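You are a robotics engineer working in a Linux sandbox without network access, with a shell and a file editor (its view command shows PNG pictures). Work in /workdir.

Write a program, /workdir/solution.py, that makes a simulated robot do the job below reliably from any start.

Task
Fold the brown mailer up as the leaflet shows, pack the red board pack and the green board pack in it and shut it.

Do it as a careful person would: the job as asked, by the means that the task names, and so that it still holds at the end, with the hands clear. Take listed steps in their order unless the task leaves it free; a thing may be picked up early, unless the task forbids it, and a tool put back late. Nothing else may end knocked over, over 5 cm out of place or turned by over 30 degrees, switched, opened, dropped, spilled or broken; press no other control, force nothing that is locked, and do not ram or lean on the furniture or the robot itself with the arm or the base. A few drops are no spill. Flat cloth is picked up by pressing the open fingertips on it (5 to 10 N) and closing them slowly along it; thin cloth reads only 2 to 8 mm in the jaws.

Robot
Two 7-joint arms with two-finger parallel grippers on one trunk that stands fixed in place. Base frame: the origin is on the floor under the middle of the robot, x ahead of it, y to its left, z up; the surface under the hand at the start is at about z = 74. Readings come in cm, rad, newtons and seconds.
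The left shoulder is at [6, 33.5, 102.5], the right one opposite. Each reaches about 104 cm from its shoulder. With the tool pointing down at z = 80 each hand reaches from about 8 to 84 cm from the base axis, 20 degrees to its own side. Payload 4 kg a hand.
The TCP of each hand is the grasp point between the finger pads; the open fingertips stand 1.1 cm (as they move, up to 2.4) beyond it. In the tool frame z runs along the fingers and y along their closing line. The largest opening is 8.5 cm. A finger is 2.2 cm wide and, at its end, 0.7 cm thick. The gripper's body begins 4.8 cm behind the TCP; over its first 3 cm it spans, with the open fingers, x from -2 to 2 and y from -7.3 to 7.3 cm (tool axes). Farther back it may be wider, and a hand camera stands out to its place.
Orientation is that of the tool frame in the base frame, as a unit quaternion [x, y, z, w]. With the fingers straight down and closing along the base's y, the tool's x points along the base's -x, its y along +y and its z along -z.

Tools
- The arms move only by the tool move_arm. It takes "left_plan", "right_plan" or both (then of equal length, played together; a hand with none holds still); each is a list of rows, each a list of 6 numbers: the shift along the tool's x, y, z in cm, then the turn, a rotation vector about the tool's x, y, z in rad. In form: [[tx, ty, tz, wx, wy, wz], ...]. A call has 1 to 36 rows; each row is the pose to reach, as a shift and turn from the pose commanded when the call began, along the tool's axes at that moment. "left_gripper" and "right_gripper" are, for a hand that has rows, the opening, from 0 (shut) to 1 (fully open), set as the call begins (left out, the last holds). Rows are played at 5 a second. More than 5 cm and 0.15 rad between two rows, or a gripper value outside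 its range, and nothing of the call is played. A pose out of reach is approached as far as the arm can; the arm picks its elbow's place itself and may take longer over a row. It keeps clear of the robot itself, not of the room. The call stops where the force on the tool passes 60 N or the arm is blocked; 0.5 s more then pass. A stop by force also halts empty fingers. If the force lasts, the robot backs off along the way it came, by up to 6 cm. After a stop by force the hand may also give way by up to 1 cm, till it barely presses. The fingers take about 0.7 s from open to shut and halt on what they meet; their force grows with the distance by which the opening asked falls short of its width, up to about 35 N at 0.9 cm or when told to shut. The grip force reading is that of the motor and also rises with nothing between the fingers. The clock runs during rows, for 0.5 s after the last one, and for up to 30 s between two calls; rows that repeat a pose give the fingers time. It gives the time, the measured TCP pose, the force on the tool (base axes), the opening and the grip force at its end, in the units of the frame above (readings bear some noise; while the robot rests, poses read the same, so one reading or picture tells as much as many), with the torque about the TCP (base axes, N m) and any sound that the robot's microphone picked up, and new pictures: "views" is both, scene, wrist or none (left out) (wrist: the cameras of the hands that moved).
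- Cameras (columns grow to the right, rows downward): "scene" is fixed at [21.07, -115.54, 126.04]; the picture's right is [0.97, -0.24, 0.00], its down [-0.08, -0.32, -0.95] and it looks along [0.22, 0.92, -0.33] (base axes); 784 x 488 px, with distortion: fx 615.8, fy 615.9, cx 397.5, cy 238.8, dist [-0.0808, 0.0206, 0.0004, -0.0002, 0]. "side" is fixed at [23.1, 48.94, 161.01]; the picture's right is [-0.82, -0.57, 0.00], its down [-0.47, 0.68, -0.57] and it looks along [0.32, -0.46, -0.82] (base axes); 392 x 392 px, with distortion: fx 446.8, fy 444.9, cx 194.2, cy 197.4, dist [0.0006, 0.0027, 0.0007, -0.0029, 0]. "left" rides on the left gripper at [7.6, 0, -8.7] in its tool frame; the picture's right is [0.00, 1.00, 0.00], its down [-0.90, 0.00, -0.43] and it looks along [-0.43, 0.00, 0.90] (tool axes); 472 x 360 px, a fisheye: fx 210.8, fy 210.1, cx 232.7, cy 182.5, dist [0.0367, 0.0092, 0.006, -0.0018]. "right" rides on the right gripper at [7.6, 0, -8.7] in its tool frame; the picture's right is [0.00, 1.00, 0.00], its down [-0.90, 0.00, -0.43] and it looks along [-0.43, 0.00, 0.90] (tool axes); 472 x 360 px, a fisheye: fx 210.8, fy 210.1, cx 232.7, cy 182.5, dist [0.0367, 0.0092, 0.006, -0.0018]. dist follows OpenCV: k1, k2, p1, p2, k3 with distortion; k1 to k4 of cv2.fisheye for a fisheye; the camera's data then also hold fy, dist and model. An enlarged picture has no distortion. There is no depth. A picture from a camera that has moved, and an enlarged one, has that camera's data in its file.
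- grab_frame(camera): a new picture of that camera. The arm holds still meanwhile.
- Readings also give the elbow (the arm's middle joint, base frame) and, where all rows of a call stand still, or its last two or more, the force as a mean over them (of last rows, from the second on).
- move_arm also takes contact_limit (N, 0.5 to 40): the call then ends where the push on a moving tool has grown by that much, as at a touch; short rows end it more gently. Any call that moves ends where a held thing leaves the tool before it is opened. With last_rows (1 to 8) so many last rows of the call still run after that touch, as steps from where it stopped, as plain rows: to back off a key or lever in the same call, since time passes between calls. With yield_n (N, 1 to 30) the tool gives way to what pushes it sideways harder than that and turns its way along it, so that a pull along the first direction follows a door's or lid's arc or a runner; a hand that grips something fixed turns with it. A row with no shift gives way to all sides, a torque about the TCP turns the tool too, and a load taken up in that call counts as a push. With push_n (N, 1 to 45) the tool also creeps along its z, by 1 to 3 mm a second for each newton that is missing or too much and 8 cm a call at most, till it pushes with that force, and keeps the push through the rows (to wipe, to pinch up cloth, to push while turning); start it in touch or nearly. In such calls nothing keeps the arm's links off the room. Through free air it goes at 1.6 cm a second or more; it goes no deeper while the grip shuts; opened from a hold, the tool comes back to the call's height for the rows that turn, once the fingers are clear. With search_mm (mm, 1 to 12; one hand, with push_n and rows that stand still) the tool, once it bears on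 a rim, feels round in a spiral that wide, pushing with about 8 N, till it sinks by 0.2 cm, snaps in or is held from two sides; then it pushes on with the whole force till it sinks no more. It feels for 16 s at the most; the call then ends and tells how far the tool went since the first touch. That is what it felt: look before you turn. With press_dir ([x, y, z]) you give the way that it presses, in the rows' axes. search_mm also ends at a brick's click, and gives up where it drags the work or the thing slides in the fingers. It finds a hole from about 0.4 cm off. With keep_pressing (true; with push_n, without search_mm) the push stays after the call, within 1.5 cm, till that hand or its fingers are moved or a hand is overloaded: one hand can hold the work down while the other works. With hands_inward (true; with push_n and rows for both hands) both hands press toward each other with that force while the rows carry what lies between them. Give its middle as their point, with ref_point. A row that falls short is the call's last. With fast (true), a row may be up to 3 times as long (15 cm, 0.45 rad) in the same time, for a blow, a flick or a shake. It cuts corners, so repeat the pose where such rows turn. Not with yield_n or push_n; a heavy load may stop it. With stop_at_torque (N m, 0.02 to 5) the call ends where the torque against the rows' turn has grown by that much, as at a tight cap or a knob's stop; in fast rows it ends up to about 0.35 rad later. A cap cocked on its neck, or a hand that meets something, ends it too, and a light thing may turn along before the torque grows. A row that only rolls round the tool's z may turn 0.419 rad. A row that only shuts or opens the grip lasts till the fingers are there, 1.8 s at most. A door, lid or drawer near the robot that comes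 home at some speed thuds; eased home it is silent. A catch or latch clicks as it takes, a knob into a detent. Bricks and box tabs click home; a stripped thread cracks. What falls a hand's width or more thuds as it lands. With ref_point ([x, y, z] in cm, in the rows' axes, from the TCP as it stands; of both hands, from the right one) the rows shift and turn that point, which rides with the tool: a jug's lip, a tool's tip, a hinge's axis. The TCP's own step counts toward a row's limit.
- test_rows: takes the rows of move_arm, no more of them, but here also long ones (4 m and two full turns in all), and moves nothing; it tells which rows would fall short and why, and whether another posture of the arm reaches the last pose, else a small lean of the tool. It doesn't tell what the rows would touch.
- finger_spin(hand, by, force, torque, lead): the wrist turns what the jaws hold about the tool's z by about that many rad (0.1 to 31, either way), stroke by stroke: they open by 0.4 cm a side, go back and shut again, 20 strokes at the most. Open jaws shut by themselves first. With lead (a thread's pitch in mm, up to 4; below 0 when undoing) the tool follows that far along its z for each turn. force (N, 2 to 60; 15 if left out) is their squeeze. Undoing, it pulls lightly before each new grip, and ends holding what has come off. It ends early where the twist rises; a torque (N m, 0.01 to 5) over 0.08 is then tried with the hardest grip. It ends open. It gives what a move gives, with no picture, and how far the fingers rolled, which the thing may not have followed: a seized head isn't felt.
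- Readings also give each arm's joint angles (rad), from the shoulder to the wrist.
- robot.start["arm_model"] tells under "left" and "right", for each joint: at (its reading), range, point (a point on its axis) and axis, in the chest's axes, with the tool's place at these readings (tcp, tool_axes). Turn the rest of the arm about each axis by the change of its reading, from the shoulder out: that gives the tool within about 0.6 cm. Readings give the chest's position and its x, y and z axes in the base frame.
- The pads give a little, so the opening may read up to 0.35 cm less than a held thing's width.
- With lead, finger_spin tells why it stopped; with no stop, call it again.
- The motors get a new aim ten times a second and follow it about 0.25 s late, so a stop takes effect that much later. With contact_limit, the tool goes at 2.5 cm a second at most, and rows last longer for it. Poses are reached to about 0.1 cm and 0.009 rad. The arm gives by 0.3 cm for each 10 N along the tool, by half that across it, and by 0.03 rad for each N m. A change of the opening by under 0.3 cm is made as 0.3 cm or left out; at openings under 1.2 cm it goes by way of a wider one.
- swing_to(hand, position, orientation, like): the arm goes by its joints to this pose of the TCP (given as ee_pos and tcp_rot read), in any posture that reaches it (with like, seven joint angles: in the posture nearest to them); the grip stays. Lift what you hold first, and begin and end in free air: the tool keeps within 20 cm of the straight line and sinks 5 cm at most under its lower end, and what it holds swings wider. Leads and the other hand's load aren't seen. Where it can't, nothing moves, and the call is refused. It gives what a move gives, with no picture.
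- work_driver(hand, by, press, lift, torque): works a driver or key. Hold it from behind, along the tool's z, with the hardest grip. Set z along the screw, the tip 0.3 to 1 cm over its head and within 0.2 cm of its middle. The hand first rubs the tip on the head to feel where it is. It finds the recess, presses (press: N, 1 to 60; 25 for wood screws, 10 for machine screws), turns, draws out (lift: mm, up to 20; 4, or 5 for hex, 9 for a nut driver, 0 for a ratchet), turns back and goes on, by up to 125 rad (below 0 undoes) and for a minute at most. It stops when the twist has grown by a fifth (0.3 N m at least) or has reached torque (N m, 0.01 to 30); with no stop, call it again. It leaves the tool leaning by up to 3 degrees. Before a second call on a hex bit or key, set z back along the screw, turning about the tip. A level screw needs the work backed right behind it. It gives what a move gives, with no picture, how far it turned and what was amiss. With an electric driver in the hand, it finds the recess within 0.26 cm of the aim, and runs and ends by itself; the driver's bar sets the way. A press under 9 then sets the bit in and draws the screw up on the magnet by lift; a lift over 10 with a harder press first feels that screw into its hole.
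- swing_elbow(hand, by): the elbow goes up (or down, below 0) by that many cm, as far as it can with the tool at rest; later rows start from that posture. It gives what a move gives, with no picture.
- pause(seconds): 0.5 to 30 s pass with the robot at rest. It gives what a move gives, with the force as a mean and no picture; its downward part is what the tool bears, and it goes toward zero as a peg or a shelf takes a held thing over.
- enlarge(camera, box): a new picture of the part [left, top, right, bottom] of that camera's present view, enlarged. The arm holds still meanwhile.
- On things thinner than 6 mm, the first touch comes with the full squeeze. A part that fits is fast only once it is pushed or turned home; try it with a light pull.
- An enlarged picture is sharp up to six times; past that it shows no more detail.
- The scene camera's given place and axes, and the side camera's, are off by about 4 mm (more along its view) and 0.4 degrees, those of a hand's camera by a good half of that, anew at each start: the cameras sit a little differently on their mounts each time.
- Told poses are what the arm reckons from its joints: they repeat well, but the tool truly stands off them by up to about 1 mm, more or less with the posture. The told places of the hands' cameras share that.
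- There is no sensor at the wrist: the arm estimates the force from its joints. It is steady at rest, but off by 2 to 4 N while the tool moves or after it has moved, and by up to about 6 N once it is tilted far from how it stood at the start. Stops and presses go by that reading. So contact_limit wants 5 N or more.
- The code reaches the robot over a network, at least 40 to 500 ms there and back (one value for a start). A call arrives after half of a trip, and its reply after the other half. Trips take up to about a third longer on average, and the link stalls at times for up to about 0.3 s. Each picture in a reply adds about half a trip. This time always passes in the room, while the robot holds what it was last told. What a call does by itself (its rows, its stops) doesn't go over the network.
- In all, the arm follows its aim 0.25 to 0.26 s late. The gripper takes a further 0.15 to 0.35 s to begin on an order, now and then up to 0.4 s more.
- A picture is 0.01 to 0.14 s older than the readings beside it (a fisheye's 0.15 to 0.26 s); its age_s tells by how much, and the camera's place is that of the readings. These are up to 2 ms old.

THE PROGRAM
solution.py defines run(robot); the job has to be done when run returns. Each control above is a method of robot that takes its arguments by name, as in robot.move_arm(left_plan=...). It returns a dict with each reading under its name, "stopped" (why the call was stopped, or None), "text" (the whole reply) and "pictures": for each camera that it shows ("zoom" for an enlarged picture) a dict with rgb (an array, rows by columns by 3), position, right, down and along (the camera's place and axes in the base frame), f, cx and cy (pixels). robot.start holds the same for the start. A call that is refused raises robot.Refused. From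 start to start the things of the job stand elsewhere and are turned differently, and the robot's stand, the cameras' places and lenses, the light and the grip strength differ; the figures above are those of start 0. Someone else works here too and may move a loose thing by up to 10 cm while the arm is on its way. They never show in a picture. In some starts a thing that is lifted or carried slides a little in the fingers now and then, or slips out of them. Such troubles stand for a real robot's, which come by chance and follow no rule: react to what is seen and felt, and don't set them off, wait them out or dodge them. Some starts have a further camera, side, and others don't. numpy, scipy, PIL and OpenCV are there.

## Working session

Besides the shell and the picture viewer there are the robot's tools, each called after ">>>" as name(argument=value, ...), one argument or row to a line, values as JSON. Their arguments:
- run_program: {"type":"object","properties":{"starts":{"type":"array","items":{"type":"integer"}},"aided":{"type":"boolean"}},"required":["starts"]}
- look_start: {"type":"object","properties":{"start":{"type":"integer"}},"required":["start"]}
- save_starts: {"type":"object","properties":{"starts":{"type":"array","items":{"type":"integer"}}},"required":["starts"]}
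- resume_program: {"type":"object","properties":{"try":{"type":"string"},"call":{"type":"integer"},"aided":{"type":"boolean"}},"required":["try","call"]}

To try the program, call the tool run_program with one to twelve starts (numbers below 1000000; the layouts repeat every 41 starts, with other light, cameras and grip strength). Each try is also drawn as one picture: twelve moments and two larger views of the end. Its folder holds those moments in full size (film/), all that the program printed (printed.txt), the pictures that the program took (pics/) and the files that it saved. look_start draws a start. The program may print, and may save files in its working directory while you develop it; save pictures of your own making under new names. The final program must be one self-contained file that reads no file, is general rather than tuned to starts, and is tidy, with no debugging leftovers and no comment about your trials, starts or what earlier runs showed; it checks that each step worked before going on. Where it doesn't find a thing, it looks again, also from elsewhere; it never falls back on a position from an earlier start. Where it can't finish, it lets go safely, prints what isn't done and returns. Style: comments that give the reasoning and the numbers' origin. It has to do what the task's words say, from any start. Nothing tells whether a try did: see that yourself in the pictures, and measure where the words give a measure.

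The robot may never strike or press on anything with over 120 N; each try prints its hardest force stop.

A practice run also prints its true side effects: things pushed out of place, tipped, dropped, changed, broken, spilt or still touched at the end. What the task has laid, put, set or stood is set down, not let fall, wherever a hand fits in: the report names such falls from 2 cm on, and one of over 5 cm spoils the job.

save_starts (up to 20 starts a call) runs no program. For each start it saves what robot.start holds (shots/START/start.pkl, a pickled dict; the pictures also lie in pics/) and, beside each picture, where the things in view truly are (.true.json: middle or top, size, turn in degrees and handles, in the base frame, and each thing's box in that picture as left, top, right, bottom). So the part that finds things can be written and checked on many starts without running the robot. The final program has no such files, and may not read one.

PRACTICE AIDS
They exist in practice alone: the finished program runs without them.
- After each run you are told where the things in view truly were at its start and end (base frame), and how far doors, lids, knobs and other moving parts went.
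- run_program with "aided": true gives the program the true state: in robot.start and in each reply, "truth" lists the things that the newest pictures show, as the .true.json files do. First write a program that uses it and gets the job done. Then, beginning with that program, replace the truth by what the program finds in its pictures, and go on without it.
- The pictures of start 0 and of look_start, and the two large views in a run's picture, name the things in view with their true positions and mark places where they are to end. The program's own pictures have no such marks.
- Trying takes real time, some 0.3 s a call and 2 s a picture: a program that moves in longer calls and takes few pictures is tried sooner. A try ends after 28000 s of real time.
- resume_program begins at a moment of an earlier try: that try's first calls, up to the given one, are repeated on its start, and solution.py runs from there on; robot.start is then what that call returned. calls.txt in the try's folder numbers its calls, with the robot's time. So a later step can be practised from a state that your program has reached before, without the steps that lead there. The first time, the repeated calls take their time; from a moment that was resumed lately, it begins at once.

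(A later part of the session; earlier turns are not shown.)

>>> run_program(
  starts=[52,59,91,94],
  aided=true,
)

```text
start 52: the program ran to its end; ended at 838 s after 357 calls; force stops 0; side effects: none; picture: runs/059_start52/film.png
truly, at the start (base frame, cm): brown mailer middle [51.9, -0.8, 74.1], turned -69.0 degrees; red board pack middle [40.8, 25.9, 75.0], turned -125.0 degrees; brown mailer inside top [52.2, -0.7, 74.2], turned -69.0 degrees; green board pack middle [66.5, -19.2, 75.0], turned -158.0 degrees; brown mailer right front ear middle [48.5, -13.9, 74.1], turned to -0.0 degrees (shut 90.0, open 0.0); brown mailer right inner wall middle [57.7, -16.1, 74.1], turned to 0.0 degrees (shut 90.0, open 0.0); brown mailer right wall top middle [56.8, -13.7, 74.1], turned to 0.0 degrees (shut 90.0, open 0.0); brown mailer right outer wall middle [55.8, -11.3, 74.1], turned to -0.0 degrees (shut 90.0, open 0.0); brown mailer left inner wall middle [46.1, 14.5, 74.1], turned to 0.0 degrees (shut 90.0, open 0.0); brown mailer left wall top middle [47.0, 12.1, 74.1], turned to 0.0 degrees (shut 90.0, open 0.0); brown mailer left outer wall middle [47.9, 9.7, 74.1], turned to -0.0 degrees (shut 90.0, open 0.0); brown mailer left front ear middle [40.7, 6.7, 74.1], turned to -0.0 degrees (shut 90.0, open 0.0); brown mailer right back ear middle [63.1, -8.3, 74.1], turned to 0.0 degrees (shut 90.0, open 0.0); brown mailer front wall middle [44.5, -3.6, 74.1], turned to 0.0 degrees (shut 90.0, open 0.0); brown mailer left back ear middle [55.3, 12.3, 74.1], turned to 0.0 degrees (shut 90.0, open 0.0); brown mailer left lid wing middle [63.4, 14.0, 74.1], turned to 0.0 degrees (shut 90.0, open 0.0)
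truly, at the end (base frame, cm): brown mailer middle [51.0, -0.8, 74.1], turned 89.0 degrees; red board pack middle [40.8, 25.9, 75.0], turned -125.0 degrees; brown mailer inside top [50.6, -0.8, 74.2], turned 89.0 degrees; green board pack middle [64.1, -27.1, 75.0], turned -160.0 degrees; brown mailer left lid wing middle [45.0, -10.5, 84.6], turned to 0.4 degrees (shut 90.0, open 0.0); brown mailer right lid wing middle [45.3, 9.0, 84.5], turned to 0.2 degrees (shut 90.0, open 0.0); brown mailer right inner wall middle [51.1, 12.3, 78.0], turned to 4.7 degrees (shut 90.0, open 0.0); brown mailer left inner wall middle [50.8, -16.9, 75.2], turned to 25.4 degrees (shut 90.0, open 0.0); brown mailer right wall top middle [51.2, 12.5, 75.4], turned to 77.5 degrees (shut 90.0, open 0.0); brown mailer left wall top middle [50.8, -14.6, 74.1], turned to 1.6 degrees (shut 90.0, open 0.0); brown mailer left back ear middle [47.6, -9.5, 76.4], turned to 87.3 degrees (shut 90.0, open 0.0); brown mailer tuck flap middle [45.0, -0.7, 91.8], turned to 0.7 degrees (shut 90.0, open 0.0); brown mailer left front ear middle [54.2, -9.5, 76.4], turned to 90.3 degrees (shut 90.0, open 0.0); brown mailer left outer wall middle [50.8, -12.0, 74.1], turned to 0.0 degrees (shut 90.0, open 0.0); brown mailer right outer wall middle [51.1, 10.3, 74.7], turned to 13.5 degrees (shut 90.0, open 0.0); brown mailer right back ear middle [47.8, 8.0, 76.4], turned to 85.1 degrees (shut 90.0, open 0.0)
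truly, parts that move: brown mailer right front ear turns from 90 (shut) to 0 (open) degrees: -0 at the start, -27.7 to 157.7 on the way, 89.8 at the end; brown mailer right inner wall turns from 90 (shut) to 0 (open) degrees: 0 at the start, -25 to 73.2 on the way, 4.7 at the end; brown mailer right wall top turns from 90 (shut) to 0 (open) degrees: 0 at the start, 0 to 133.1 on the way, 77.5 at the end; brown mailer right outer wall turns from 90 (shut) to 0 (open) degrees: -0 at the start, -0.2 to 32.4 on the way, 13.5 at the end; brown mailer left inner wall turns from 90 (shut) to 0 (open) degrees: 0 at the start, 0 to 49.2 on the way, 25.4 at the end; brown mailer left wall top turns from 90 (shut) to 0 (open) degrees: 0 at the start, 0 to 14 on the way, 1.6 at the end; brown mailer left outer wall turns from 90 (shut) to 0 (open) degrees: -0 at the start, -0.2 to 12.8 on the way, 0 at the end; brown mailer left front ear turns from 90 (shut) to 0 (open) degrees: -0 at the start, -27.7 to 157.2 on the way, 90.3 at the end
Stopped: locking the right wall failed 5 times. Not done: locking the right wall; locking the left wall; folding the right wing; folding the left wing and the tuck flap; packing the red pack; packing the green pack; shutting the lid

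start 59: the program ran to its end; ended at 844 s after 446 calls; force stops 0; side effects: none; picture: runs/059_start59/film.png
truly, at the start (base frame, cm): brown mailer middle [48.7, -4.5, 74.1], turned 59.0 degrees; red board pack middle [44.8, 27.5, 75.0], turned -95.0 degrees; brown mailer inside top [48.4, -4.2, 74.2], turned 59.0 degrees; green board pack middle [53.4, -22.8, 75.0], turned 98.0 degrees; brown mailer left front ear middle [49.8, -17.9, 74.1], turned to -0.0 degrees (shut 90.0, open 0.0); brown mailer left outer wall middle [43.0, -14.1, 74.1], turned to -0.0 degrees (shut 90.0, open 0.0); brown mailer left wall top middle [41.7, -16.3, 74.1], turned to 0.0 degrees (shut 90.0, open 0.0); brown mailer left inner wall middle [40.4, -18.5, 74.1], turned to 0.0 degrees (shut 90.0, open 0.0); brown mailer front wall middle [55.5, -8.5, 74.1], turned to 0.0 degrees (shut 90.0, open 0.0); brown mailer right back ear middle [47.7, 9.0, 74.1], turned to 0.0 degrees (shut 90.0, open 0.0); brown mailer left back ear middle [36.4, -9.9, 74.1], turned to 0.0 degrees (shut 90.0, open 0.0); brown mailer right inner wall middle [57.1, 9.6, 74.1], turned to 0.0 degrees (shut 90.0, open 0.0); brown mailer right wall top middle [55.8, 7.4, 74.1], turned to 0.0 degrees (shut 90.0, open 0.0); brown mailer right lid wing middle [39.9, 12.1, 74.1], turned to 0.0 degrees (shut 90.0, open 0.0); brown mailer right outer wall middle [54.5, 5.2, 74.1], turned to -0.0 degrees (shut 90.0, open 0.0); brown mailer back wall middle [41.9, -0.4, 74.1], turned to -0.0 degrees (shut 90.0, open 0.0)
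truly, at the end (base frame, cm): brown mailer middle [47.4, -1.2, 74.1], turned 89.0 degrees; red board pack middle [47.9, 2.5, 75.2], turned -91.0 degrees; brown mailer inside top [47.0, -1.2, 74.2], turned 89.0 degrees; green board pack middle [47.7, -4.5, 75.2], turned 89.0 degrees; brown mailer left wall top middle [47.3, -9.8, 78.8], turned to 90.9 degrees (shut 90.0, open 0.0); brown mailer left outer wall middle [47.3, -10.1, 76.5], turned to 89.4 degrees (shut 90.0, open 0.0); brown mailer left front ear middle [50.5, -9.9, 76.3], turned to 89.5 degrees (shut 90.0, open 0.0); brown mailer right wall top middle [47.6, 7.4, 78.8], turned to 90.2 degrees (shut 90.0, open 0.0); brown mailer left lid wing middle [47.5, -9.3, 76.9], turned to 88.1 degrees (shut 90.0, open 0.0); brown mailer left inner wall middle [47.3, -9.6, 76.5], turned to 88.7 degrees (shut 90.0, open 0.0); brown mailer left back ear middle [44.2, -9.8, 76.2], turned to 89.5 degrees (shut 90.0, open 0.0); brown mailer right outer wall middle [47.6, 7.6, 76.5], turned to 89.4 degrees (shut 90.0, open 0.0); brown mailer right front ear middle [50.8, 7.3, 76.3], turned to 89.5 degrees (shut 90.0, open 0.0); brown mailer right lid wing middle [47.8, 6.8, 76.9], turned to 87.8 degrees (shut 90.0, open 0.0); brown mailer right inner wall middle [47.6, 7.2, 76.5], turned to 89.8 degrees (shut 90.0, open 0.0); brown mailer right back ear middle [44.5, 7.4, 76.2], turned to 89.5 degrees (shut 90.0, open 0.0)
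truly, parts that move: brown mailer left front ear turns from 90 (shut) to 0 (open) degrees: -0 at the start, -27.7 to 157.4 on the way, 89.5 at the end; brown mailer left outer wall turns from 90 (shut) to 0 (open) degrees: -0 at the start, -0.1 to 90.5 on the way, 89.4 at the end; brown mailer left wall top turns from 90 (shut) to 0 (open) degrees: 0 at the start, 0 to 133.9 on the way, 90.9 at the end; brown mailer left inner wall turns from 90 (shut) to 0 (open) degrees: 0 at the start, -25.8 to 103.6 on the way, 88.7 at the end; brown mailer front wall turns from 90 (shut) to 0 (open) degrees: 0 at the start, 0 to 149.5 on the way, 89.3 at the end; brown mailer right back ear turns from 90 (shut) to 0 (open) degrees: 0 at the start, -19.4 to 149.8 on the way, 89.5 at the end; brown mailer left back ear turns from 90 (shut) to 0 (open) degrees: 0 at the start, -19.4 to 151.4 on the way, 89.5 at the end; brown mailer right inner wall turns from 90 (shut) to 0 (open) degrees: 0 at the start, -27.1 to 104.2 on the way, 89.8 at the end
The mailer is folded, holds both packs and is shut.

start 91: the program ran to its end; ended at 917 s after 503 calls; force stops 0; side effects: none; picture: runs/059_start91/film.png
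truly, at the start (base frame, cm): brown mailer middle [60.8, 1.3, 74.1], turned 173.0 degrees; red board pack middle [60.4, 25.9, 75.0], turned 139.0 degrees; brown mailer inside top [60.7, 0.9, 74.2], turned 173.0 degrees; green board pack middle [50.8, -28.3, 75.0], turned 34.0 degrees; brown mailer right lid wing middle [49.2, -13.4, 74.1], turned to 0.0 degrees (shut 90.0, open 0.0); brown mailer right front ear middle [50.8, 10.4, 74.1], turned to -0.0 degrees (shut 90.0, open 0.0); brown mailer right back ear middle [48.9, -5.1, 74.1], turned to 0.0 degrees (shut 90.0, open 0.0); brown mailer right inner wall middle [44.6, 3.3, 74.1], turned to 0.0 degrees (shut 90.0, open 0.0); brown mailer right wall top middle [47.1, 3.0, 74.1], turned to 0.0 degrees (shut 90.0, open 0.0); brown mailer right outer wall middle [49.6, 2.7, 74.1], turned to -0.0 degrees (shut 90.0, open 0.0); brown mailer lid middle [58.8, -14.3, 74.1], turned to -0.0 degrees (shut 90.0, open 0.0); brown mailer tuck flap middle [57.9, -21.8, 74.1], turned to -0.0 degrees (shut 90.0, open 0.0); brown mailer back wall middle [59.8, -6.6, 74.1], turned to -0.0 degrees (shut 90.0, open 0.0); brown mailer front wall middle [61.7, 9.2, 74.1], turned to 0.0 degrees (shut 90.0, open 0.0); brown mailer left lid wing middle [68.5, -15.8, 74.1], turned to 0.0 degrees (shut 90.0, open 0.0); brown mailer left back ear middle [70.7, -7.7, 74.1], turned to 0.0 degrees (shut 90.0, open 0.0)
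truly, at the end (base frame, cm): brown mailer middle [50.9, -0.9, 74.1], turned 89.0 degrees; brown mailer inside top [50.5, -0.9, 74.2], turned 89.0 degrees; green board pack middle [51.1, -4.1, 75.2], turned 89.0 degrees; brown mailer left wall top middle [50.8, -9.5, 78.8], turned to 90.8 degrees (shut 90.0, open 0.0); brown mailer right wall top middle [50.9, 7.8, 78.8], turned to 89.2 degrees (shut 90.0, open 0.0); brown mailer left outer wall middle [50.8, -9.7, 76.5], turned to 89.4 degrees (shut 90.0, open 0.0); brown mailer left lid wing middle [51.0, -8.9, 76.9], turned to 87.9 degrees (shut 90.0, open 0.0); brown mailer left inner wall middle [50.8, -9.2, 76.5], turned to 89.0 degrees (shut 90.0, open 0.0); brown mailer left back ear middle [47.6, -9.4, 76.2], turned to 89.5 degrees (shut 90.0, open 0.0); brown mailer left front ear middle [54.0, -9.5, 76.3], turned to 89.5 degrees (shut 90.0, open 0.0); brown mailer right outer wall middle [50.9, 8.0, 76.5], turned to 89.4 degrees (shut 90.0, open 0.0); brown mailer right lid wing middle [51.1, 7.2, 76.9], turned to 88.7 degrees (shut 90.0, open 0.0); brown mailer right inner wall middle [50.9, 7.5, 76.5], turned to 89.9 degrees (shut 90.0, open 0.0); brown mailer right back ear middle [47.8, 7.8, 76.2], turned to 89.5 degrees (shut 90.0, open 0.0); brown mailer right front ear middle [54.2, 7.7, 76.3], turned to 89.5 degrees (shut 90.0, open 0.0); brown mailer lid middle [50.8, -0.9, 78.6], turned to 91.1 degrees (shut 90.0, open 0.0)
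truly, parts that move: brown mailer right lid wing turns from 90 (shut) to 0 (open) degrees: 0 at the start, -1.2 to 154.3 on the way, 88.7 at the end; brown mailer right front ear turns from 90 (shut) to 0 (open) degrees: -0 at the start, -27.7 to 155.3 on the way, 89.5 at the end; brown mailer right back ear turns from 90 (shut) to 0 (open) degrees: 0 at the start, -24.8 to 155.2 on the way, 89.5 at the end; brown mailer right inner wall turns from 90 (shut) to 0 (open) degrees: 0 at the start, 0 to 106.7 on the way, 89.9 at the end; brown mailer right wall top turns from 90 (shut) to 0 (open) degrees: 0 at the start, -0.1 to 100.8 on the way, 89.2 at the end; brown mailer right outer wall turns from 90 (shut) to 0 (open) degrees: -0 at the start, -0.2 to 90.5 on the way, 89.4 at the end; brown mailer lid turns from 90 (shut) to 0 (open) degrees: -0 at the start, -15 to 91.1 on the way, 91.1 at the end; brown mailer tuck flap turns from 90 (shut) to 0 (open) degrees: -0 at the start, -6.5 to 107.6 on the way, 88.4 at the end
The mailer is folded, holds both packs and is shut.

start 94: the program ran to its end; ended at 992 s after 465 calls; force stops 0; side effects: none; picture: runs/059_start94/film.png
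truly, at the start (base frame, cm): brown mailer middle [60.6, -3.5, 74.1], turned -80.0 degrees; red board pack middle [61.6, 29.8, 75.0], turned -24.0 degrees; brown mailer inside top [61.0, -3.5, 74.2], turned -80.0 degrees; green board pack middle [69.3, -29.8, 75.0], turned 99.0 degrees; brown mailer right front ear middle [54.8, -15.7, 74.1], turned to -0.0 degrees (shut 90.0, open 0.0); brown mailer right inner wall middle [63.4, -19.6, 74.1], turned to 0.0 degrees (shut 90.0, open 0.0); brown mailer right wall top middle [62.9, -17.1, 74.1], turned to 0.0 degrees (shut 90.0, open 0.0); brown mailer right outer wall middle [62.5, -14.6, 74.1], turned to -0.0 degrees (shut 90.0, open 0.0); brown mailer front wall middle [52.8, -4.8, 74.1], turned to 0.0 degrees (shut 90.0, open 0.0); brown mailer left front ear middle [51.1, 6.0, 74.1], turned to -0.0 degrees (shut 90.0, open 0.0); brown mailer right back ear middle [70.2, -13.1, 74.1], turned to 0.0 degrees (shut 90.0, open 0.0); brown mailer left inner wall middle [57.9, 12.6, 74.1], turned to 0.0 degrees (shut 90.0, open 0.0); brown mailer left wall top middle [58.4, 10.1, 74.1], turned to 0.0 degrees (shut 90.0, open 0.0); brown mailer left outer wall middle [58.8, 7.5, 74.1], turned to -0.0 degrees (shut 90.0, open 0.0); brown mailer back wall middle [68.5, -2.2, 74.1], turned to -0.0 degrees (shut 90.0, open 0.0); brown mailer left back ear middle [66.5, 8.6, 74.1], turned to 0.0 degrees (shut 90.0, open 0.0)
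truly, at the end (base frame, cm): brown mailer middle [54.5, 1.1, 74.1], turned 91.0 degrees; red board pack middle [54.4, 5.0, 75.2], turned -88.0 degrees; brown mailer inside top [54.1, 1.1, 74.2], turned 91.0 degrees; green board pack middle [54.8, -2.1, 75.2], turned 91.0 degrees; brown mailer right wall top middle [54.4, 9.7, 78.8], turned to 92.4 degrees (shut 90.0, open 0.0); brown mailer right back ear middle [51.2, 9.7, 76.2], turned to 89.5 degrees (shut 90.0, open 0.0); brown mailer right outer wall middle [54.4, 10.0, 76.5], turned to 89.5 degrees (shut 90.0, open 0.0); brown mailer left wall top middle [54.6, -7.5, 78.8], turned to 90.1 degrees (shut 90.0, open 0.0); brown mailer right lid wing middle [54.5, 9.2, 76.9], turned to 87.5 degrees (shut 90.0, open 0.0); brown mailer right inner wall middle [54.4, 9.5, 76.5], turned to 87.8 degrees (shut 90.0, open 0.0); brown mailer right front ear middle [57.6, 9.8, 76.3], turned to 89.5 degrees (shut 90.0, open 0.0); brown mailer left back ear middle [51.5, -7.5, 76.2], turned to 89.5 degrees (shut 90.0, open 0.0); brown mailer left outer wall middle [54.6, -7.7, 76.5], turned to 89.4 degrees (shut 90.0, open 0.0); brown mailer left lid wing middle [54.8, -6.9, 76.9], turned to 88.3 degrees (shut 90.0, open 0.0); brown mailer left inner wall middle [54.6, -7.2, 76.5], turned to 89.4 degrees (shut 90.0, open 0.0); brown mailer left front ear middle [57.8, -7.4, 76.3], turned to 89.5 degrees (shut 90.0, open 0.0)
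truly, parts that move: brown mailer right front ear turns from 90 (shut) to 0 (open) degrees: -0 at the start, -27.7 to 155.5 on the way, 89.5 at the end; brown mailer right inner wall turns from 90 (shut) to 0 (open) degrees: 0 at the start, -23.4 to 90.2 on the way, 87.8 at the end; brown mailer right wall top turns from 90 (shut) to 0 (open) degrees: 0 at the start, 0 to 131.7 on the way, 92.4 at the end; brown mailer right outer wall turns from 90 (shut) to 0 (open) degrees: -0 at the start, -0.2 to 90.5 on the way, 89.5 at the end; brown mailer front wall turns from 90 (shut) to 0 (open) degrees: 0 at the start, 0 to 149.3 on the way, 89.4 at the end; brown mailer left front ear turns from 90 (shut) to 0 (open) degrees: -0 at the start, -27.7 to 156.2 on the way, 89.5 at the end; brown mailer right back ear turns from 90 (shut) to 0 (open) degrees: 0 at the start, -20.6 to 151.7 on the way, 89.5 at the end; brown mailer left inner wall turns from 90 (shut) to 0 (open) degrees: 0 at the start, -23.6 to 107 on the way, 89.4 at the end
The mailer is folded, holds both packs and is shut.
```

```bash
cd /workdir; ./fin 59 | sed -E 's/TROUBLE [0-9]+ [a-z0-9-]+ injected; //g'
```

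```text
059_start52 16 0.0 90.3 [26.5, 10.7] [-26.1, -13.6] (30, 290, 'side1') INJ back 5.79; INJ ears-1 4.43; INJ ears1 12.27; INJ side1 13.97; TROUBLE 275 side1 the card is not between the fingers; TROUBLE 298 side1 the card is not between the fingers; TROUBLE 321 side1 the card is not between the fingers; TROUBLE 344 side1 the card is not between the fingers; DONE 836.6 False;
059_start59 16 87.8 91.0 [3.7, -0.4] [-3.3, -0.4] (30, 276, 'side-1') INJ back 10.11; INJ ears-1 11.05; INJ side1 8.87; INJ wing1 9.41; INJ wing-1 5.82; INJ shut 5.85; DONE 844.2 True;
059_start91 16 87.9 91.1 [3.7, -0.0] [-3.2, -0.3] (30, 287, 'side1') INJ turn 12.13; INJ ears-1 11.33; TROUBLE 155 ears-1 the mailer is not where it was; INJ ears1 8.35; INJ side1 4.93; TROUBLE 270 side1 a flap does not come off the table; INJ side-1 12.86; TROUBLE 456 packg the green pack is not where it was; DONE 916.8 True;
059_start94 16 87.5 92.4 [3.9, 0.0] [-3.2, -0.2] (28, 259, 'side1') INJ turn 19.11; INJ ears-1 9.89; INJ side1 16.56; INJ wing-1 16.18; INJ shut 5.48; DONE 991.0 True;
```

```bash
cd /workdir && cat mk.sh && ls && wc -l src/*.py && cat inj && cat st
```

```text
# mk.sh [dev]: builds solution.py, with the logging wrapper if asked
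cd /workdir; cat src/base.py src/see.py src/job.py > /tmp/final.py; cat /tmp/final.py src/dev.py src/state.py src/exp.py > /tmp/devsol.py
if [ "$1" = dev ]; then cp /tmp/devsol.py solution.py; else cp /tmp/final.py solution.py; fi
awk 'length>110{print FILENAME": "FNR": "length}' src/base.py src/see.py src/job.py; python3 -c "import solution"
ed.py
fin
inj
lg
mk.sh
pics
reg.py
runs
shots
sm
solution.py
src
st
start0
summ.py
viz.py
z.py
  311 src/base.py
  118 src/dev.py
   44 src/exp.py
    9 src/exp_whole.py
   34 src/inj.py
  833 src/job.py
  505 src/see.py
    1 src/state.py
 1855 total
#!/bin/bash
# inj 'PYTHON': dev build with injections
cd /workdir; (cat src/exp_whole.py src/inj.py; echo "$1") > src/exp.py; ./mk.sh dev
#!/usr/bin/env python3
# st runs/NNN_startS/stateXXX.pkl : embed that state for a resume
import sys,zlib,base64
open('/workdir/src/state.py','w').write("STATE='"+base64.b64encode(zlib.compress(open(sys.argv[1],'rb').read())).decode()+"'\n")
```

```bash
cd /workdir && cat src/job.py | sed -n 1,520p
```

```text
# ------------------------------------------------------------------------------------------ general skills

POSTURE = np.array([10, 18, 0, 90, 0, 72, -40])  # joint angles: elbow up, fingers down before the shoulder
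# With the cameras facing out, ahead and back in turn, these views cover the table and its near edge.
LOOKOUTS = [{hand: TABLETOP.pose([x, 22 * s, 28], [0, 0], spin * s) for hand, s in SIDE.items()}
            for x, spin in ((48, 90), (56, -20), (42, -160))]


def rest(hand, out=26):
    """A waiting pose, higher than the upright lid."""
    return TABLETOP.pose([50, out * SIDE[hand], 20], [0, 0], 30 * SIDE[hand])


def hold_pose(frame, place, lean, spin):
    """Shut fingers with their lowest corner on flat card at `place`."""
    axes = attitude(lean, spin)
    corner = [-HALF_FINGER * np.sign(axes[2, 0]), -0.35 * np.sign(axes[2, 1]), TIP]
    return frame.pose([*place, CARD], lean, spin, corner)


class Skills:
    """What all the steps share: getting about, and holding down, lifting and gripping card. A `crease` is a
    frame on a crease of a flat panel, with its x toward the panel's free edge."""

    def __init__(self, arms, bench):
        self.arms, self.bench = arms, bench

    @property
    def box(self):
        return self.bench.box

    def go_both(self, paths, **options):
        why = self.arms.move(paths, **options)
        if why:
            raise Trouble(why)

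    def go(self, hand, *poses, grip=None, **options):
        self.go_both({hand: poses}, grip=None if grip is None else {hand: grip}, **options)

    def travel(self, goals, over, grip=None):
        """Through free air: up till the fingertips are `over` the table, across, and down to the goals."""
        self.go_both({hand: [at_least(self.arms.pose[hand], over + TIP), at_least(goal, over + TIP), goal]
                      for hand, goal in goals.items()}, grip=grip, hold=1)
        self.arms.sync(goals)

    def confirm(self, holder):
        """Someone may have moved the mailer while the hand that is to steady it was on its way."""
        self.arms.holder = holder
        if self.bench.box_has_moved(holder):
            raise Trouble('the mailer is not where it was')

    def press(self, holder, pose, force=20):
        """Holds the card down with twice the force that is needed to lift a flap. Arm and fingers give by
        about 1 cm for 18 N, and so keep up the push while the other hand works."""
        self.go(holder, raised(pose, 0.3), raised(pose, -0.3), step=0.7)
        for _ in range(3):
            missing = force - self.arms.force(holder)[2]
            if abs(missing) < 4:
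                return self.confirm(holder)
            self.go(holder, raised(self.arms.pose[holder], -missing / 18), step=0.5)
        raise Trouble('the card cannot be held down')

    def flick(self, hand, crease, width, spin, aside=0):
        """Lifts a flat panel, under which no finger fits. The side of the shut fingertips pushes on its cut
        edge with some 10 N and then rises about the crease, and friction takes the edge along. Bent to 56
        degrees, the panel stays about 30 degrees up. The other hand holds the blank in line with the push."""
        corner = [-HALF_FINGER * cos(spin), 0, TIP]

        def tip(x, z):
            return crease.pose([x, 0, z], [-1, aside], spin, corner)

        def push():
            return (self.arms.force(hand) - idle) @ crease.axes[:, 0]

        for _ in range(4):
            self.go(hand, tip(width + 0.8, 0.6))
            idle = self.arms.force(hand)
            # The card is hardly thicker than the arm is exact, so the fingers feel for the table first.
            self.go(hand, tip(width + 0.8, -0.25), step=0.5)
            p, axes = self.arms.measured(hand)
            floor = max(crease.local(p + axes @ corner)[2], -0.15)
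            # Sideways, arm and fingers give by about 1 cm for 22 N.
            r = width - 0.5
            self.go(hand, tip(width + 0.3, floor - 0.12), tip(r, floor - 0.12), step=0.5)
            for _ in range(3):
                if push() <= 8:
                    r -= min(0.3, (10.5 - push()) / 22)
                    self.go(hand, tip(r, floor - 0.12))
            arc = [tip(r * cos(a), floor - 0.08 + (r - a / 300) * sin(a))
                   for a in (3, 7, 12, 18, 25, 32, 40, 48, 56)]
            self.go(hand, *arc[:5])
            lifted = push() > 3.5  # had the edge slipped off, the push would be gone
            self.go(hand, *arc[5:])
            self.go(hand, tip(width - 0.8, 3.6), tip(width + 0.8, 2.5))
            if lifted:
                return
        raise Trouble('a flap does not come off the table')

    def scoop(self, hand, crease, spin, slant=0):
        """Slides the lower finger under a lifted panel, and closes the fingers loosely about it."""
        gap = 4.0
        lower = fingertip(gap, sin(spin), -HALF_FINGER * np.sign(slant))

        def tip(x, z, lean):
            return crease.pose([x, 0, z], [lean, 0], spin, lower, slant)

        self.go(hand, tip(7.4, 4, 30), grip=gap)
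        self.go(hand, tip(6, 1.5, 34), tip(5.2, 0.25, 34), step=1.5)
        self.go(hand, tip(3.9, 0.25, 34), tip(3, 0.3, 30), step=0.8)
        self.go(hand, tip(2.6, 0.3, 24), grip=1.2, hold=2)

    def pinch(self, hand):
        """Shuts the fingers; one thickness of card reads 0.2 cm between them."""
        self.go(hand, self.arms.pose[hand], grip=0, hold=3)
        if not 0.08 < self.arms.opening(hand) < 0.45:
            raise Trouble('the card is not between the fingers')

    def let_wall_go(self, hand, pose):
        self.go(hand, pose, grip=2.2, hold=2)
        self.go(hand, raised(pose, 5), step=1.5)


# --------------------------------------------------------------------------------------- turning the blank

SIDE_FLAP = 4.54  # the width of the panel that becomes a side's inner wall
Grip = namedtuple('Grip', 'merit side hand flick_spin spin slant approach path')


class Turning(Skills):
    """Brings the mailer to the workplace. Fingers slide on card as easily as card does on the mat, so it
    cannot be dragged by pressing on it: a flap is lifted as a handle, and the blank slides along under it."""

    def flap_crease(self, s):
        """The last crease of a side flap, at a place where the finger beside it misses the table's edge."""
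        return max((self.box.sub([14.01 * s, v, 0], 90 - 90 * s) for v in (0, 3, -3)),
                   key=lambda crease: min(abs(crease.at([5, 0, 0])[0] - self.bench.edge), 1.2))

    def grips(self, frames):
        """The ways to take a side flap, each with as much of the way as its arm can go. A flap that is up
        already counts most, since the other one has to stay flat for the hand that holds the back wall's
        fold; then come the length of the way, the room to spare and an upright hand."""
        box, tops = self.box, self.bench.obstacles()
        for s, hand, flick_spin, spin, slant in itertools.product(
                (1, -1), HANDS, (0, 180), (90, -90), (0, 22, -22)):
            crease = self.flap_crease(s)
            flick = crease.pose([5, 0, 0], [0, 0], flick_spin)
            scoop = crease.pose([7, 0, 2], [34, 0], spin, slant=slant)
            p, axes = crease.pose([0.75, 0, 2.3], [22, 0], spin, slant=slant)
            carried = [(frame.at(box.local(p)), frame.axes @ box.axes.T @ axes) for frame in frames]
            path = list(itertools.takewhile(lambda pose: ease(hand, pose) > 0, carried))
            margin = min(ease(hand, flick), ease(hand, scoop), room(arm_shape(hand, scoop)[4:], tops), 3)
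            twist = abs(lean_and_spin(flick[1], hand) - lean_and_spin(scoop[1], hand))[2]
            if path and margin > -1 and twist < 120:
                merit = (25 * self.bench.flap_is_up(s) + len(path) + 8 * (len(path) == len(frames))
                         + 4 * margin - abs(slant) / 2)
                yield Grip(merit, s, hand, flick_spin, spin, slant, [raised(flick, 4), flick, scoop], path)

    def holds(self, grip):
        """Poses in which the other hand holds the blank in line with the flap, the roomiest first."""
        hand, holder = grip.hand, OTHER[grip.hand]
        crease, tops = self.flap_crease(grip.side), self.bench.obstacles()
        coming = swept(hand, rest(hand, 40), *grip.approach, grip.path[0])
        options = []
        for x, toward, lean, off in itertools.product(
                (4.3, 10, 18), range(90, 271, 30), (25, 35), range(-70, 71, 35)):
            hold = hold_pose(crease, [-x, 0], lean * heading(toward), toward + off)
            if ease(holder, hold) > 0:
                shape = arm_shape(holder, hold)[4:]
                margin = min(ease(holder, hold), room(shape, tops), clearance(shape, coming), 3)
                options.append((margin - lean / 100 - x / 100 - abs(off) / 500, hold))
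        for margin, hold in sorted(options, key=lambda option: -option[0]):
            going = swept(holder, hold, backed(hold, 10), rest(holder, 46))
            if margin > 0 and clearance(going, arm_shape(hand, grip.path[0])) > 0.5:
                yield hold

    def choose(self, frames):
        """The best grip and hold of which the robot itself confirms that it can make them and go at least
        half of the grip's way."""
        for grip in sorted(self.grips(frames), key=lambda grip: -grip.merit):
            hand, approach, path = grip.hand, grip.approach, grip.path
            stops = [*range(0, len(path) - 1, 3), len(path) - 1]
            reached = self.arms.reached({hand: approach + [path[k] for k in stops]}) - len(approach)
            if reached <= len(stops) / 2:
                continue
            for hold in itertools.islice(self.holds(grip), 6):
                if self.arms.reached({hand: approach, OTHER[hand]: [raised(hold, 4), hold]}) == len(approach):
                    return grip._replace(path=path[:stops[reached - 1] + 1]), hold
        raise Trouble('the blank is out of reach')

    def turn_blank(self):
        """One grip's worth of the way to the workplace."""
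        frames = self.bench.way_to_workplace()
        self.travel({hand: rest(hand, 40) for hand in HANDS}, 20)
        grip, hold = self.choose(frames)
        hand, holder, path, crease = grip.hand, OTHER[grip.hand], grip.path, self.flap_crease(grip.side)
        self.travel({holder: raised(hold, 1.5)}, 4, grip={holder: 0})
        self.press(holder, hold)
        self.travel({hand: crease.pose([6.5, 0, 4], [0, 0], grip.flick_spin)}, 4, grip={hand: 0})
        if not self.bench.flap_is_up(grip.side):
            self.flick(hand, crease, SIDE_FLAP, grip.flick_spin)
        self.scoop(hand, crease, grip.spin, grip.slant)
        self.go(hand, path[0], step=0.8)
        self.pinch(hand)
        self.bench.folds['inner', grip.side] = 32  # where it springs back to from the 68 degrees in the grip
        self.go(holder, raised(hold, 2), backed(hold, 10), rest(holder, 46))
        self.go(hand, *path, step=2.5, carrying=True)
        self.bench.box = frames[len(path) - 1]
        self.go(hand, path[-1], grip=3.5, hold=2)
        self.go(hand, backed(path[-1], 3))

    def slide_back(self):
        """Once the front wall stands, it is the handle for a mailer that has been pushed out of place."""
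        s = 1 if self.box.origin[1] > 0 else -1
        hand = HAND_AT[s]
        frames = self.bench.way_to_workplace()
        path = [frame.pose([3.5 * s, -5.7, 2.7], [0, 8], 90 - 90 * s) for frame in frames]
        self.travel({hand: raised(path[0], 4)}, 8, grip={hand: 2.6})
        self.confirm(hand)
        self.go(hand, path[0], step=1.5)
        self.pinch(hand)
        self.go(hand, *path, step=2, carrying=True)
        self.let_wall_go(hand, path[-1])
        self.bench.box = frames[-1]


# ------------------------------------------------------------------------------------------------- folding

SLACK = 13  # a crease may be seen this far short of its angle; the later steps take that up
TUCK = 48  # the tuck flap is creased only so far, to keep it out of the way of the hands with the packs
LID_HINGE = np.array([5.8, 4.73])  # in v and z, with the back wall upright
LID = 11.02  # from the lid's hinge to the tuck flap's crease


class Folding(Skills):
    """The leaflet's steps, at the workplace. In each one hand steadies the mailer while the other folds, and
    both lean apart with their cameras outward. A crease keeps about 0.6 of the angle to which it was bent,
    so what is to stand square is bent to some 150 degrees and held there for a few seconds."""

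    def front_wall(self):
        s = 1 if self.box.origin[1] > 0 else -1
        hand, holder = HAND_AT[s], HAND_AT[-s]
        crease = self.box.sub([2.6 * s, -5.6, 0], -90)  # beside the thumb notch
        hold = hold_pose(self.box, [2 * s, 4.5], [-18 * s, 22], 90 + 90 * s)

        def tip(x, z):
            return crease.pose([x, 0, z], [0, 0], 0, [-HALF_FINGER, 0, TIP])

        self.travel({holder: raised(hold, 1.5), hand: tip(5.5, 2)}, 8, grip={hand: 0, holder: 0})
        self.press(holder, hold)
        if self.bench.folds['front'] < 20:
            self.flick(hand, crease, 4.63, 0)
        # The fingertips take the lifted edge upright, and push the wall on over at 3.5 cm from its crease.
        up = [tip(4.4 * cos(a), 4.4 * sin(a) - 0.8) for a in (20, 30, 40, 50)]
        over = [tip(3.5 * cos(a) + CARD / 2, 3.5 * sin(a) + 0.1) for a in (90, 105, 120, 133, 145, 156)]
        self.go(hand, tip(5.3, 0.2), tip(4.35, 0.2), *up, tip(1.5, 2.9), *over, step=1)
        self.arms.pause(6)
        self.go(hand, tip(-2.6, 2.4), tip(-1.2, 3.4), tip(1.5, 3.8), tip(2, 7), step=1.5)

    def back_wall(self):
        """The back wall carries the lid, whose end overhangs the table. The fingers go under that end and
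        raise the whole sheet, then slide down its back to bend the wall itself. The lid sweeps over the base
        meanwhile, so the other hand holds a side flap that is still flat."""
        s = -1 if self.bench.flap_is_up(1) else 1
        hand, holder = HAND_AT[-s], HAND_AT[s]
        crease = self.box.sub([4.3 * s, 5.65, 0], 90)  # near the holder, lest the push spin the blank
        hold = hold_pose(self.box, [13 * s, -1.5], [35 * s, 0], 90 - 90 * s)

        def tip(x, z, lean, across=0):
            return crease.pose([x, across * s, z], [lean, 0], -90 * s, [0, 0.7 * s, 2.3])

        def under(a, lean, deep=2):
            """The sheet's end, raised by the angle a, rests `deep` up the back of the fingers."""
            r = 20.0 - a / 75
            return tip(r * cos(a) - deep * sin(lean), r * sin(a) - deep * cos(lean), lean, 7.5)

        self.travel({holder: raised(hold, 1.5), hand: tip(20.6, 2, 28, 7.5)}, 8, grip={hand: 0, holder: 0})
        self.press(holder, hold)
        self.go(hand, tip(20.4, -1.3, 28, 7.5), under(0, 28, 1.5), step=1.5)
        self.go(hand, under(5, 29, 1.5), under(10, 30, 1.5), under(20, 31, 1.7), under(30, 34), step=2)
        self.go(hand, under(40, 39), under(50, 45), under(60, 52), under(66, 57), step=2)
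        self.go(hand, tip(4.6, 9, 57), tip(1.2, 3.5, 57), step=2)
        self.go(hand, *[tip(3.3 * cos(a) + CARD / 2, 3.3 * sin(a) + 0.1, lean)
                        for a, lean in ((90, 50), (105, 42), (120, 35), (133, 28), (145, 22), (158, 18))])
        self.arms.pause(6)
        self.go(hand, tip(-2.3, 2.4, 28), tip(-1.2, 3.3, 40), tip(1, 3.3, 55), tip(5, 4, 55), step=1.5)
        self.go_both({hand: [tip(11, 8, 35)], holder: [raised(hold, 1), backed(raised(hold, 1), 8)]})

    def base_hold(self, s):
        """Where the other side's hand presses the base down while side s is folded."""
        return hold_pose(self.box, [-4.2 * s, -0.8], [-22 * s, -7], 90 + 90 * s)

    def ear_sweep(self, s, end):
        """The fingertips' way round an ear's upright crease, at the back (end = 1) or the front (-1). They
        push low on the ear, where that tips its wall least, and the hand leans clear of walls and lid."""
        angles = [-42, -25, 0, 25, 45, 65, 90, 110, 124, 135]
        radii = np.interp(angles, [-42, -25, 25, 90], [4.7, 4.1, 3.9, 3.3])
        heights = np.interp(angles, [-25, 45, 140], [1.4, 1.85, 1.2])
        outward = np.interp(angles, [25, 65, 110, 140], [37, 31, 18, 12])
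        forward = np.interp(angles, [-25, 0, 65, 90], [-6, -6, 20, 24] if end > 0 else [14, 12, 3, 3])
        return [self.box.pose([s * (8.6 + r * cos(a)), end * (5.7 - r * sin(a)), z], [s * out, -ahead], -90)
                for a, r, z, out, ahead in zip(angles, radii, heights, outward, forward)]

    def ears(self, s):
        hand, holder, hold = HAND_AT[s], HAND_AT[-s], self.base_hold(s)
        folds = self.bench.folds
        ends = [end for end, ear in ((1, 'back ear'), (-1, 'front ear')) if folds[ear, s] < 90 - SLACK]
        for end in ends:
            sweep = self.ear_sweep(s, end)
            before = backed(sweep[0], 2)
            if end == ends[0]:
                self.travel({holder: raised(hold, 1.5), hand: before}, 7.5, grip={hand: 0, holder: 0})
                self.press(holder, hold)
            else:
                self.travel({hand: before}, 7.5)
            self.go(hand, sweep[0], step=2.5)
            self.go(hand, *sweep[1:], hold=16, step=1.5)
            # A stroke along the ear's upper edge then seats it on the base and draws its wall upright.
            seat = [self.box.pose([8.6 * s, v * end, z], [4 * s, -26 if end > 0 else 3], -90,
                                  [HALF_FINGER * end, 0, TIP])
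                    for v, z in ((4.3, 6.2), (4.2, 4.55), (3.0, 4.3), (3.0, 6.2))]
            self.go(hand, sweep[7], sweep[5], raised(sweep[5], 4.5), seat[0], step=1.5)
            self.go(hand, *seat[1:3], step=0.45, hold=2)
            self.go(hand, seat[3])

    def side_wall(self, s):
        """A side flap is a chain of outer wall, narrow top and inner wall. Its three creases are bent
        first, which leaves it a hook; the hook is then rolled over the ears and squeezed home."""
        hand, holder, hold = HAND_AT[s], HAND_AT[-s], self.base_hold(s)
        crease = self.box.sub([8.84 * s, -0.8, 0], 90 - 90 * s)
        spin, aside = -90 * s, -6 * s  # the camera faces the front, and the hand leans off the lid

        def outer(x, z, lean, gap=4.3):
            """The tip of the outer finger at (x, z)."""
            return crease.pose([x, 0, z], [lean, aside], spin, fingertip(gap, -s))

        self.travel({holder: raised(hold, 1.5)}, 8, grip={holder: 0})
        self.press(holder, hold, 28)
        if self.bench.folds['top', s] < 45:
            self.bend_hook(s, crease, spin, aside, [outer(7, 9, 30, 1.2), outer(8, 4, 55, 1.2)])
        else:
            self.travel({hand: outer(8, 4, 55, 1.2)}, 9, grip={hand: 1.2})
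        # The outer finger slides under the outer wall and raises it, while the inner one passes over it.
        self.go(hand, outer(7.5, 1.2, 55), grip=4.3, hold=2)
        self.go(hand, outer(4, 1.3, 55), outer(3, 1.8, 55), outer(2, 2.8, 55), outer(0.4, 3.6, 50), step=1)
        # As the hand comes upright, sinks and closes, the inner finger takes the inner wall down and in.
        self.go(hand, outer(0.3, 3.6, 15), outer(0.25, 2.6, 8), step=0.5, swing=0.09)
        for gap, z in ((3.5, 2.0), (2.7, 0.35), (2.0, 0.35), (1.3, 0.45)):
            self.go(hand, outer(0.15, z, gap, gap), grip=gap, step=0.5, hold=1)
        # The finished wall is 0.65 cm thick. Squeezed and pressed down, its two tabs click into the base.
        self.go(hand, *[outer(0.1, z, 0, 0.65) for z in (0.45, 0.45, 0.7)], grip=0, hold=2)
        self.go(hand, outer(0.1, 0.3, 0, 0.65))
        self.go(hand, self.arms.pose[hand], grip=2.5, hold=2)
        self.go(hand, raised(self.arms.pose[hand], 6))

    def bend_hook(self, s, crease, spin, aside, way_out):
        """Bends all three creases of a side flap with its inner wall as the handle."""
        hand, last_crease = HAND_AT[s], crease.sub([5.17, 0, 0], 0)

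        def handle(foot, angle, deep=0.9):
            """The inner wall, pinched to within `deep` of its crease at `foot` (x, z), at this angle."""
            x, z = foot + deep * heading(angle)
            return crease.pose([x, 0, z + CARD / 2], [90 - angle, aside], spin)

        def lifted(outer_angle, angle=115):
            return handle(4.7 * heading(outer_angle), angle, 0.4)

        self.travel({hand: crease.pose([12.5, 0, 4], [0, aside], 0)}, 7, grip={hand: 0})
        if not self.bench.flap_is_up(s):
            self.flick(hand, last_crease, SIDE_FLAP, 0, aside)
        self.scoop(hand, last_crease, spin)
        self.go(hand, *[handle([5.12, 0.18], angle) for angle in (75, 95)], step=0.7)
        self.pinch(hand)
        # The top is too narrow to take hold of. It is rolled up by pushing the inner wall in and down.
        feet = [4.9, 0.35], [4.6, 0.5], [4.3, 0.5], [4.05, 0.45], [3.85, 0.2], [3.8, -0.1], [3.85, -0.4]
        self.go(hand, *map(handle, feet, (100, 104, 108, 111, 114, 116, 116)))
        self.arms.pause(5)
        self.go(hand, lifted(10, 108), lifted(20, 110), lifted(35), step=1)
        self.go(hand, lifted(50), lifted(62), lifted(75), step=1, hold=8)
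        # The hook is let go where it no longer pulls, so that it does not jump.
        slack = handle(4.75 * heading(45), 112, 0.4)
        self.go(hand, lifted(60), slack, step=1)
        self.go(hand, slack, grip=1.3, hold=2)
        self.go(hand, backed(handle(5.12 * heading(45), 108), 4.6), *way_out, step=2)

    def lid_flaps(self, s):
        """The wing of that side and, after the second wing, the tuck flap. The other hand grips the
        finished wall of its own side, since a push high on the lid would tip the box."""
        holder = HAND_AT[-s]
        hold = self.box.pose([-8.6 * s, -2.6, 2], [0, -15], -90)
        self.travel({holder: raised(hold, 4.5)}, 8, grip={holder: 2.4})
        self.confirm(holder)
        self.go(holder, hold, step=1.5)
        self.go(holder, hold, grip=0, hold=3)
        if self.bench.folds['wing', s] < 90 - SLACK:
            self.wing(s)
        if s < 0 and self.bench.folds['tuck'] < TUCK - SLACK:
            self.tuck_flap(s)
        self.let_wall_go(holder, hold)

    def wing(self, s):
        """The upright lid gives way to a mere push, so the wing is turned between fingers that are nearly
        shut. That gets it half way; then it is squeezed flat against the lid, and springs back to square."""
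        hand = HAND_AT[s]

        def fork(angle, z=12.2, r=2.5):
            radial = np.array([s * cos(angle), -sin(angle)])
            return self.box.pose([*([8 * s, LID_HINGE[0]] + r * radial), z], 12 * radial, bearing(radial))

        def astride(u, gap=2.6):
            """One finger behind the lid, and the other before the wing."""
            return self.box.pose([u * s, 6.2, 12.7], [0, 0], 90 - 90 * s, fingertip(gap, -s))

        now = self.bench.folds['wing', s]
        if now < 45:
            self.travel({hand: fork(now, r=7.5)}, 12, grip={hand: 4.5})
            self.go(hand, fork(now), step=1.5)
            self.go(hand, fork(now), grip=0.6, hold=2)
            self.go(hand, *[fork(angle) for angle in range(15, 121, 15) if angle > now], hold=6)
            self.go(hand, fork(100), fork(80), fork(62))
            self.go(hand, fork(62), grip=2.6, hold=1)
            self.go(hand, fork(62, z=16), step=2)
        self.travel({hand: astride(12.5)}, 16, grip={hand: 2.6})
        self.go(hand, astride(6), step=0.7)
        self.go(hand, astride(6), astride(6, 1.9), grip=1.3, hold=14)
        self.go(hand, astride(6), grip=2.6, hold=2)
        self.go(hand, astride(12), step=1.5)

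    def tuck_flap(self, s):
        """Turns the flap between nearly shut fingers that come at 45 degrees from the side and above. The
        lid is leant back meanwhile, which keeps the hand high."""
        hand, box = HAND_AT[s], self.box

        def fork(lid, bend, out=1.9):
            """The fingertips `out` from the crease, with the lid and the flap bent by these angles."""
            flap = np.array([0, *heading(90 + lid + bend)])
            z, x = -unit(flap + [s, 0, 0]), unit(flap - [s, 0, 0])
            axes = box.axes @ np.column_stack([x, np.cross(z, x), z])
            return backed((box.at([0, *(LID_HINGE + LID * heading(90 + lid))] + out * flap), axes), TIP)

        now = self.bench.folds['tuck']
        self.travel({hand: fork(-2, now, 6.5)}, 22, grip={hand: 7})
        self.go(hand, fork(-2, now), step=1.5)
        self.go(hand, fork(-2, now), grip=0.6, hold=3)
        self.go(hand, fork(-12, 30), fork(-22, 65), fork(-25, 100), step=1, hold=10)
        self.go(hand, fork(-10, 75), fork(8, 52), step=1)
        self.go(hand, fork(8, 52), grip=3.5, hold=2)
        self.go(hand, fork(8, 52, 7), step=1.5)

    def shut(self):
        """The open fingers straddle the tuck flap's crease, one behind the lid and one before the flap. They
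        take the lid down and bend the flap past square just as its edge comes to the front wall, so that it
        goes in behind it. The finger on the lid then presses it home."""
        hand, holder, box = 'left', 'right', self.box
        gap, u = 5.0, 2.8  # beside the thumb notch

        def cradle(lid, bend, on_flap=2.6):
            on_lid = -on_flap * cos(bend) + np.sqrt(gap**2 - (on_flap * sin(bend))**2)
            crease = LID_HINGE + LID * heading(90 + lid)
            front = crease + on_flap * heading(90 + lid + bend) + CARD / 2 * heading(lid + bend)
            back = crease - on_lid * heading(90 + lid) + CARD / 2 * heading(lid)
            return box.pose([u, *front], [0, min(-bearing(back - front), 40)], 0, fingertip(gap, 1))

        # The holder bears on the outer edge of its wall, clear of the wing that slides down inside.
        hold = box.pose([-8.92, -2.5, WALL], [-28, 0], 180, [-0.5, 0, TIP])
        self.travel({holder: raised(hold, 1.5)}, 8, grip={holder: 0})
        self.press(holder, hold, 14)
        way = list(map(cradle, (-12, 0, 12, 24, 36, 46, 55, 62), (52, 54, 60, 68, 80, 94, 106, 107)))
        self.travel({hand: backed(way[0], 2)}, 22, grip={hand: gap})
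        self.go(hand, way[0])
        self.go(hand, *way[1:], step=0.8)
        self.go(hand, cradle(69, 106), cradle(74, 105), step=0.5)
        home = box.pose([u, -1.8, 4.5], [0, 3], 0, fingertip(gap, -1))
        self.go(hand, raised(home, 1.5), step=0.5)
        self.go(hand, home, step=0.4, hold=8)
        self.go(hand, raised(home, 5), step=1.5)
        self.go(holder, backed(hold, 5), step=1.5)


# ------------------------------------------------------------------------------------------------- packing

# A grasp is the hand's spin against the pack and its lean about the closing line. Into the box a pack goes
# held by its width, with the hand leaning away from the lid; to be moved aside it may be held in any way.
PACKING_GRASPS = ((90, 15), (-90, 15))
ALL_GRASPS = tuple(itertools.product((90, -90, 0, 180), (15, 0, -15, 30, -30)))


def pack_pose(pack, grasp, lift=0):
    """The hand about a pack that is `lift` over this frame, with the fingertips 0.3 cm above its bottom."""
    spin, lean = grasp
    place = [0.4, 0, 0.3 + HALF_FINGER * abs(sin(lean)) + lift]
    return pack.sub([0, 0, 0], spin).pose(place, [lean, 0], 0, fingertip(PACK[0], 0))


class Packing(Skills):
    """Moves packs out of the way of the folding, and into the box."""

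    def choose_grasp(self, colour, grasps):
        """The hand, the grasp and its margin in cm from obstacles and from the limits of the arm."""
        pack, tops = self.bench.packs[colour], self.bench.obstacles(colour)
        hand = 'left' if pack.origin[1] > self.box.origin[1] / 2 else 'right'

        def margin(grasp):
            pose = pack_pose(pack, grasp)
            return min(room(arm_shape(hand, pose, 7.5), tops), ease(hand, pose), 1.5)

        def awkwardness(spin, lean):
            """Taken by its length, a pack leaves the open fingers little play."""
            return abs(wrap(pack.yaw + spin)) / 300 + abs(lean - 15) / 100 + 0.8 * (spin % 180 == 0)

        grasp = max(grasps, key=lambda grasp: margin(grasp) - awkwardness(*grasp))
        return hand, grasp, margin(grasp)

    def well_placed(self, colour, spare):
        """Whether the pack is clear of the work by half its diagonal and can be taken for packing."""
        cell = tuple(np.round((self.bench.packs[colour].origin[:2] - GRID[0, 0]) / CELL).astype(int))
        margin = min(self.bench.work_area()[cell] - 4.2, self.choose_grasp(colour, PACKING_GRASPS)[2])
        return margin > spare or self.bench.inside(colour) or self.bench.on_walls(colour)
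```

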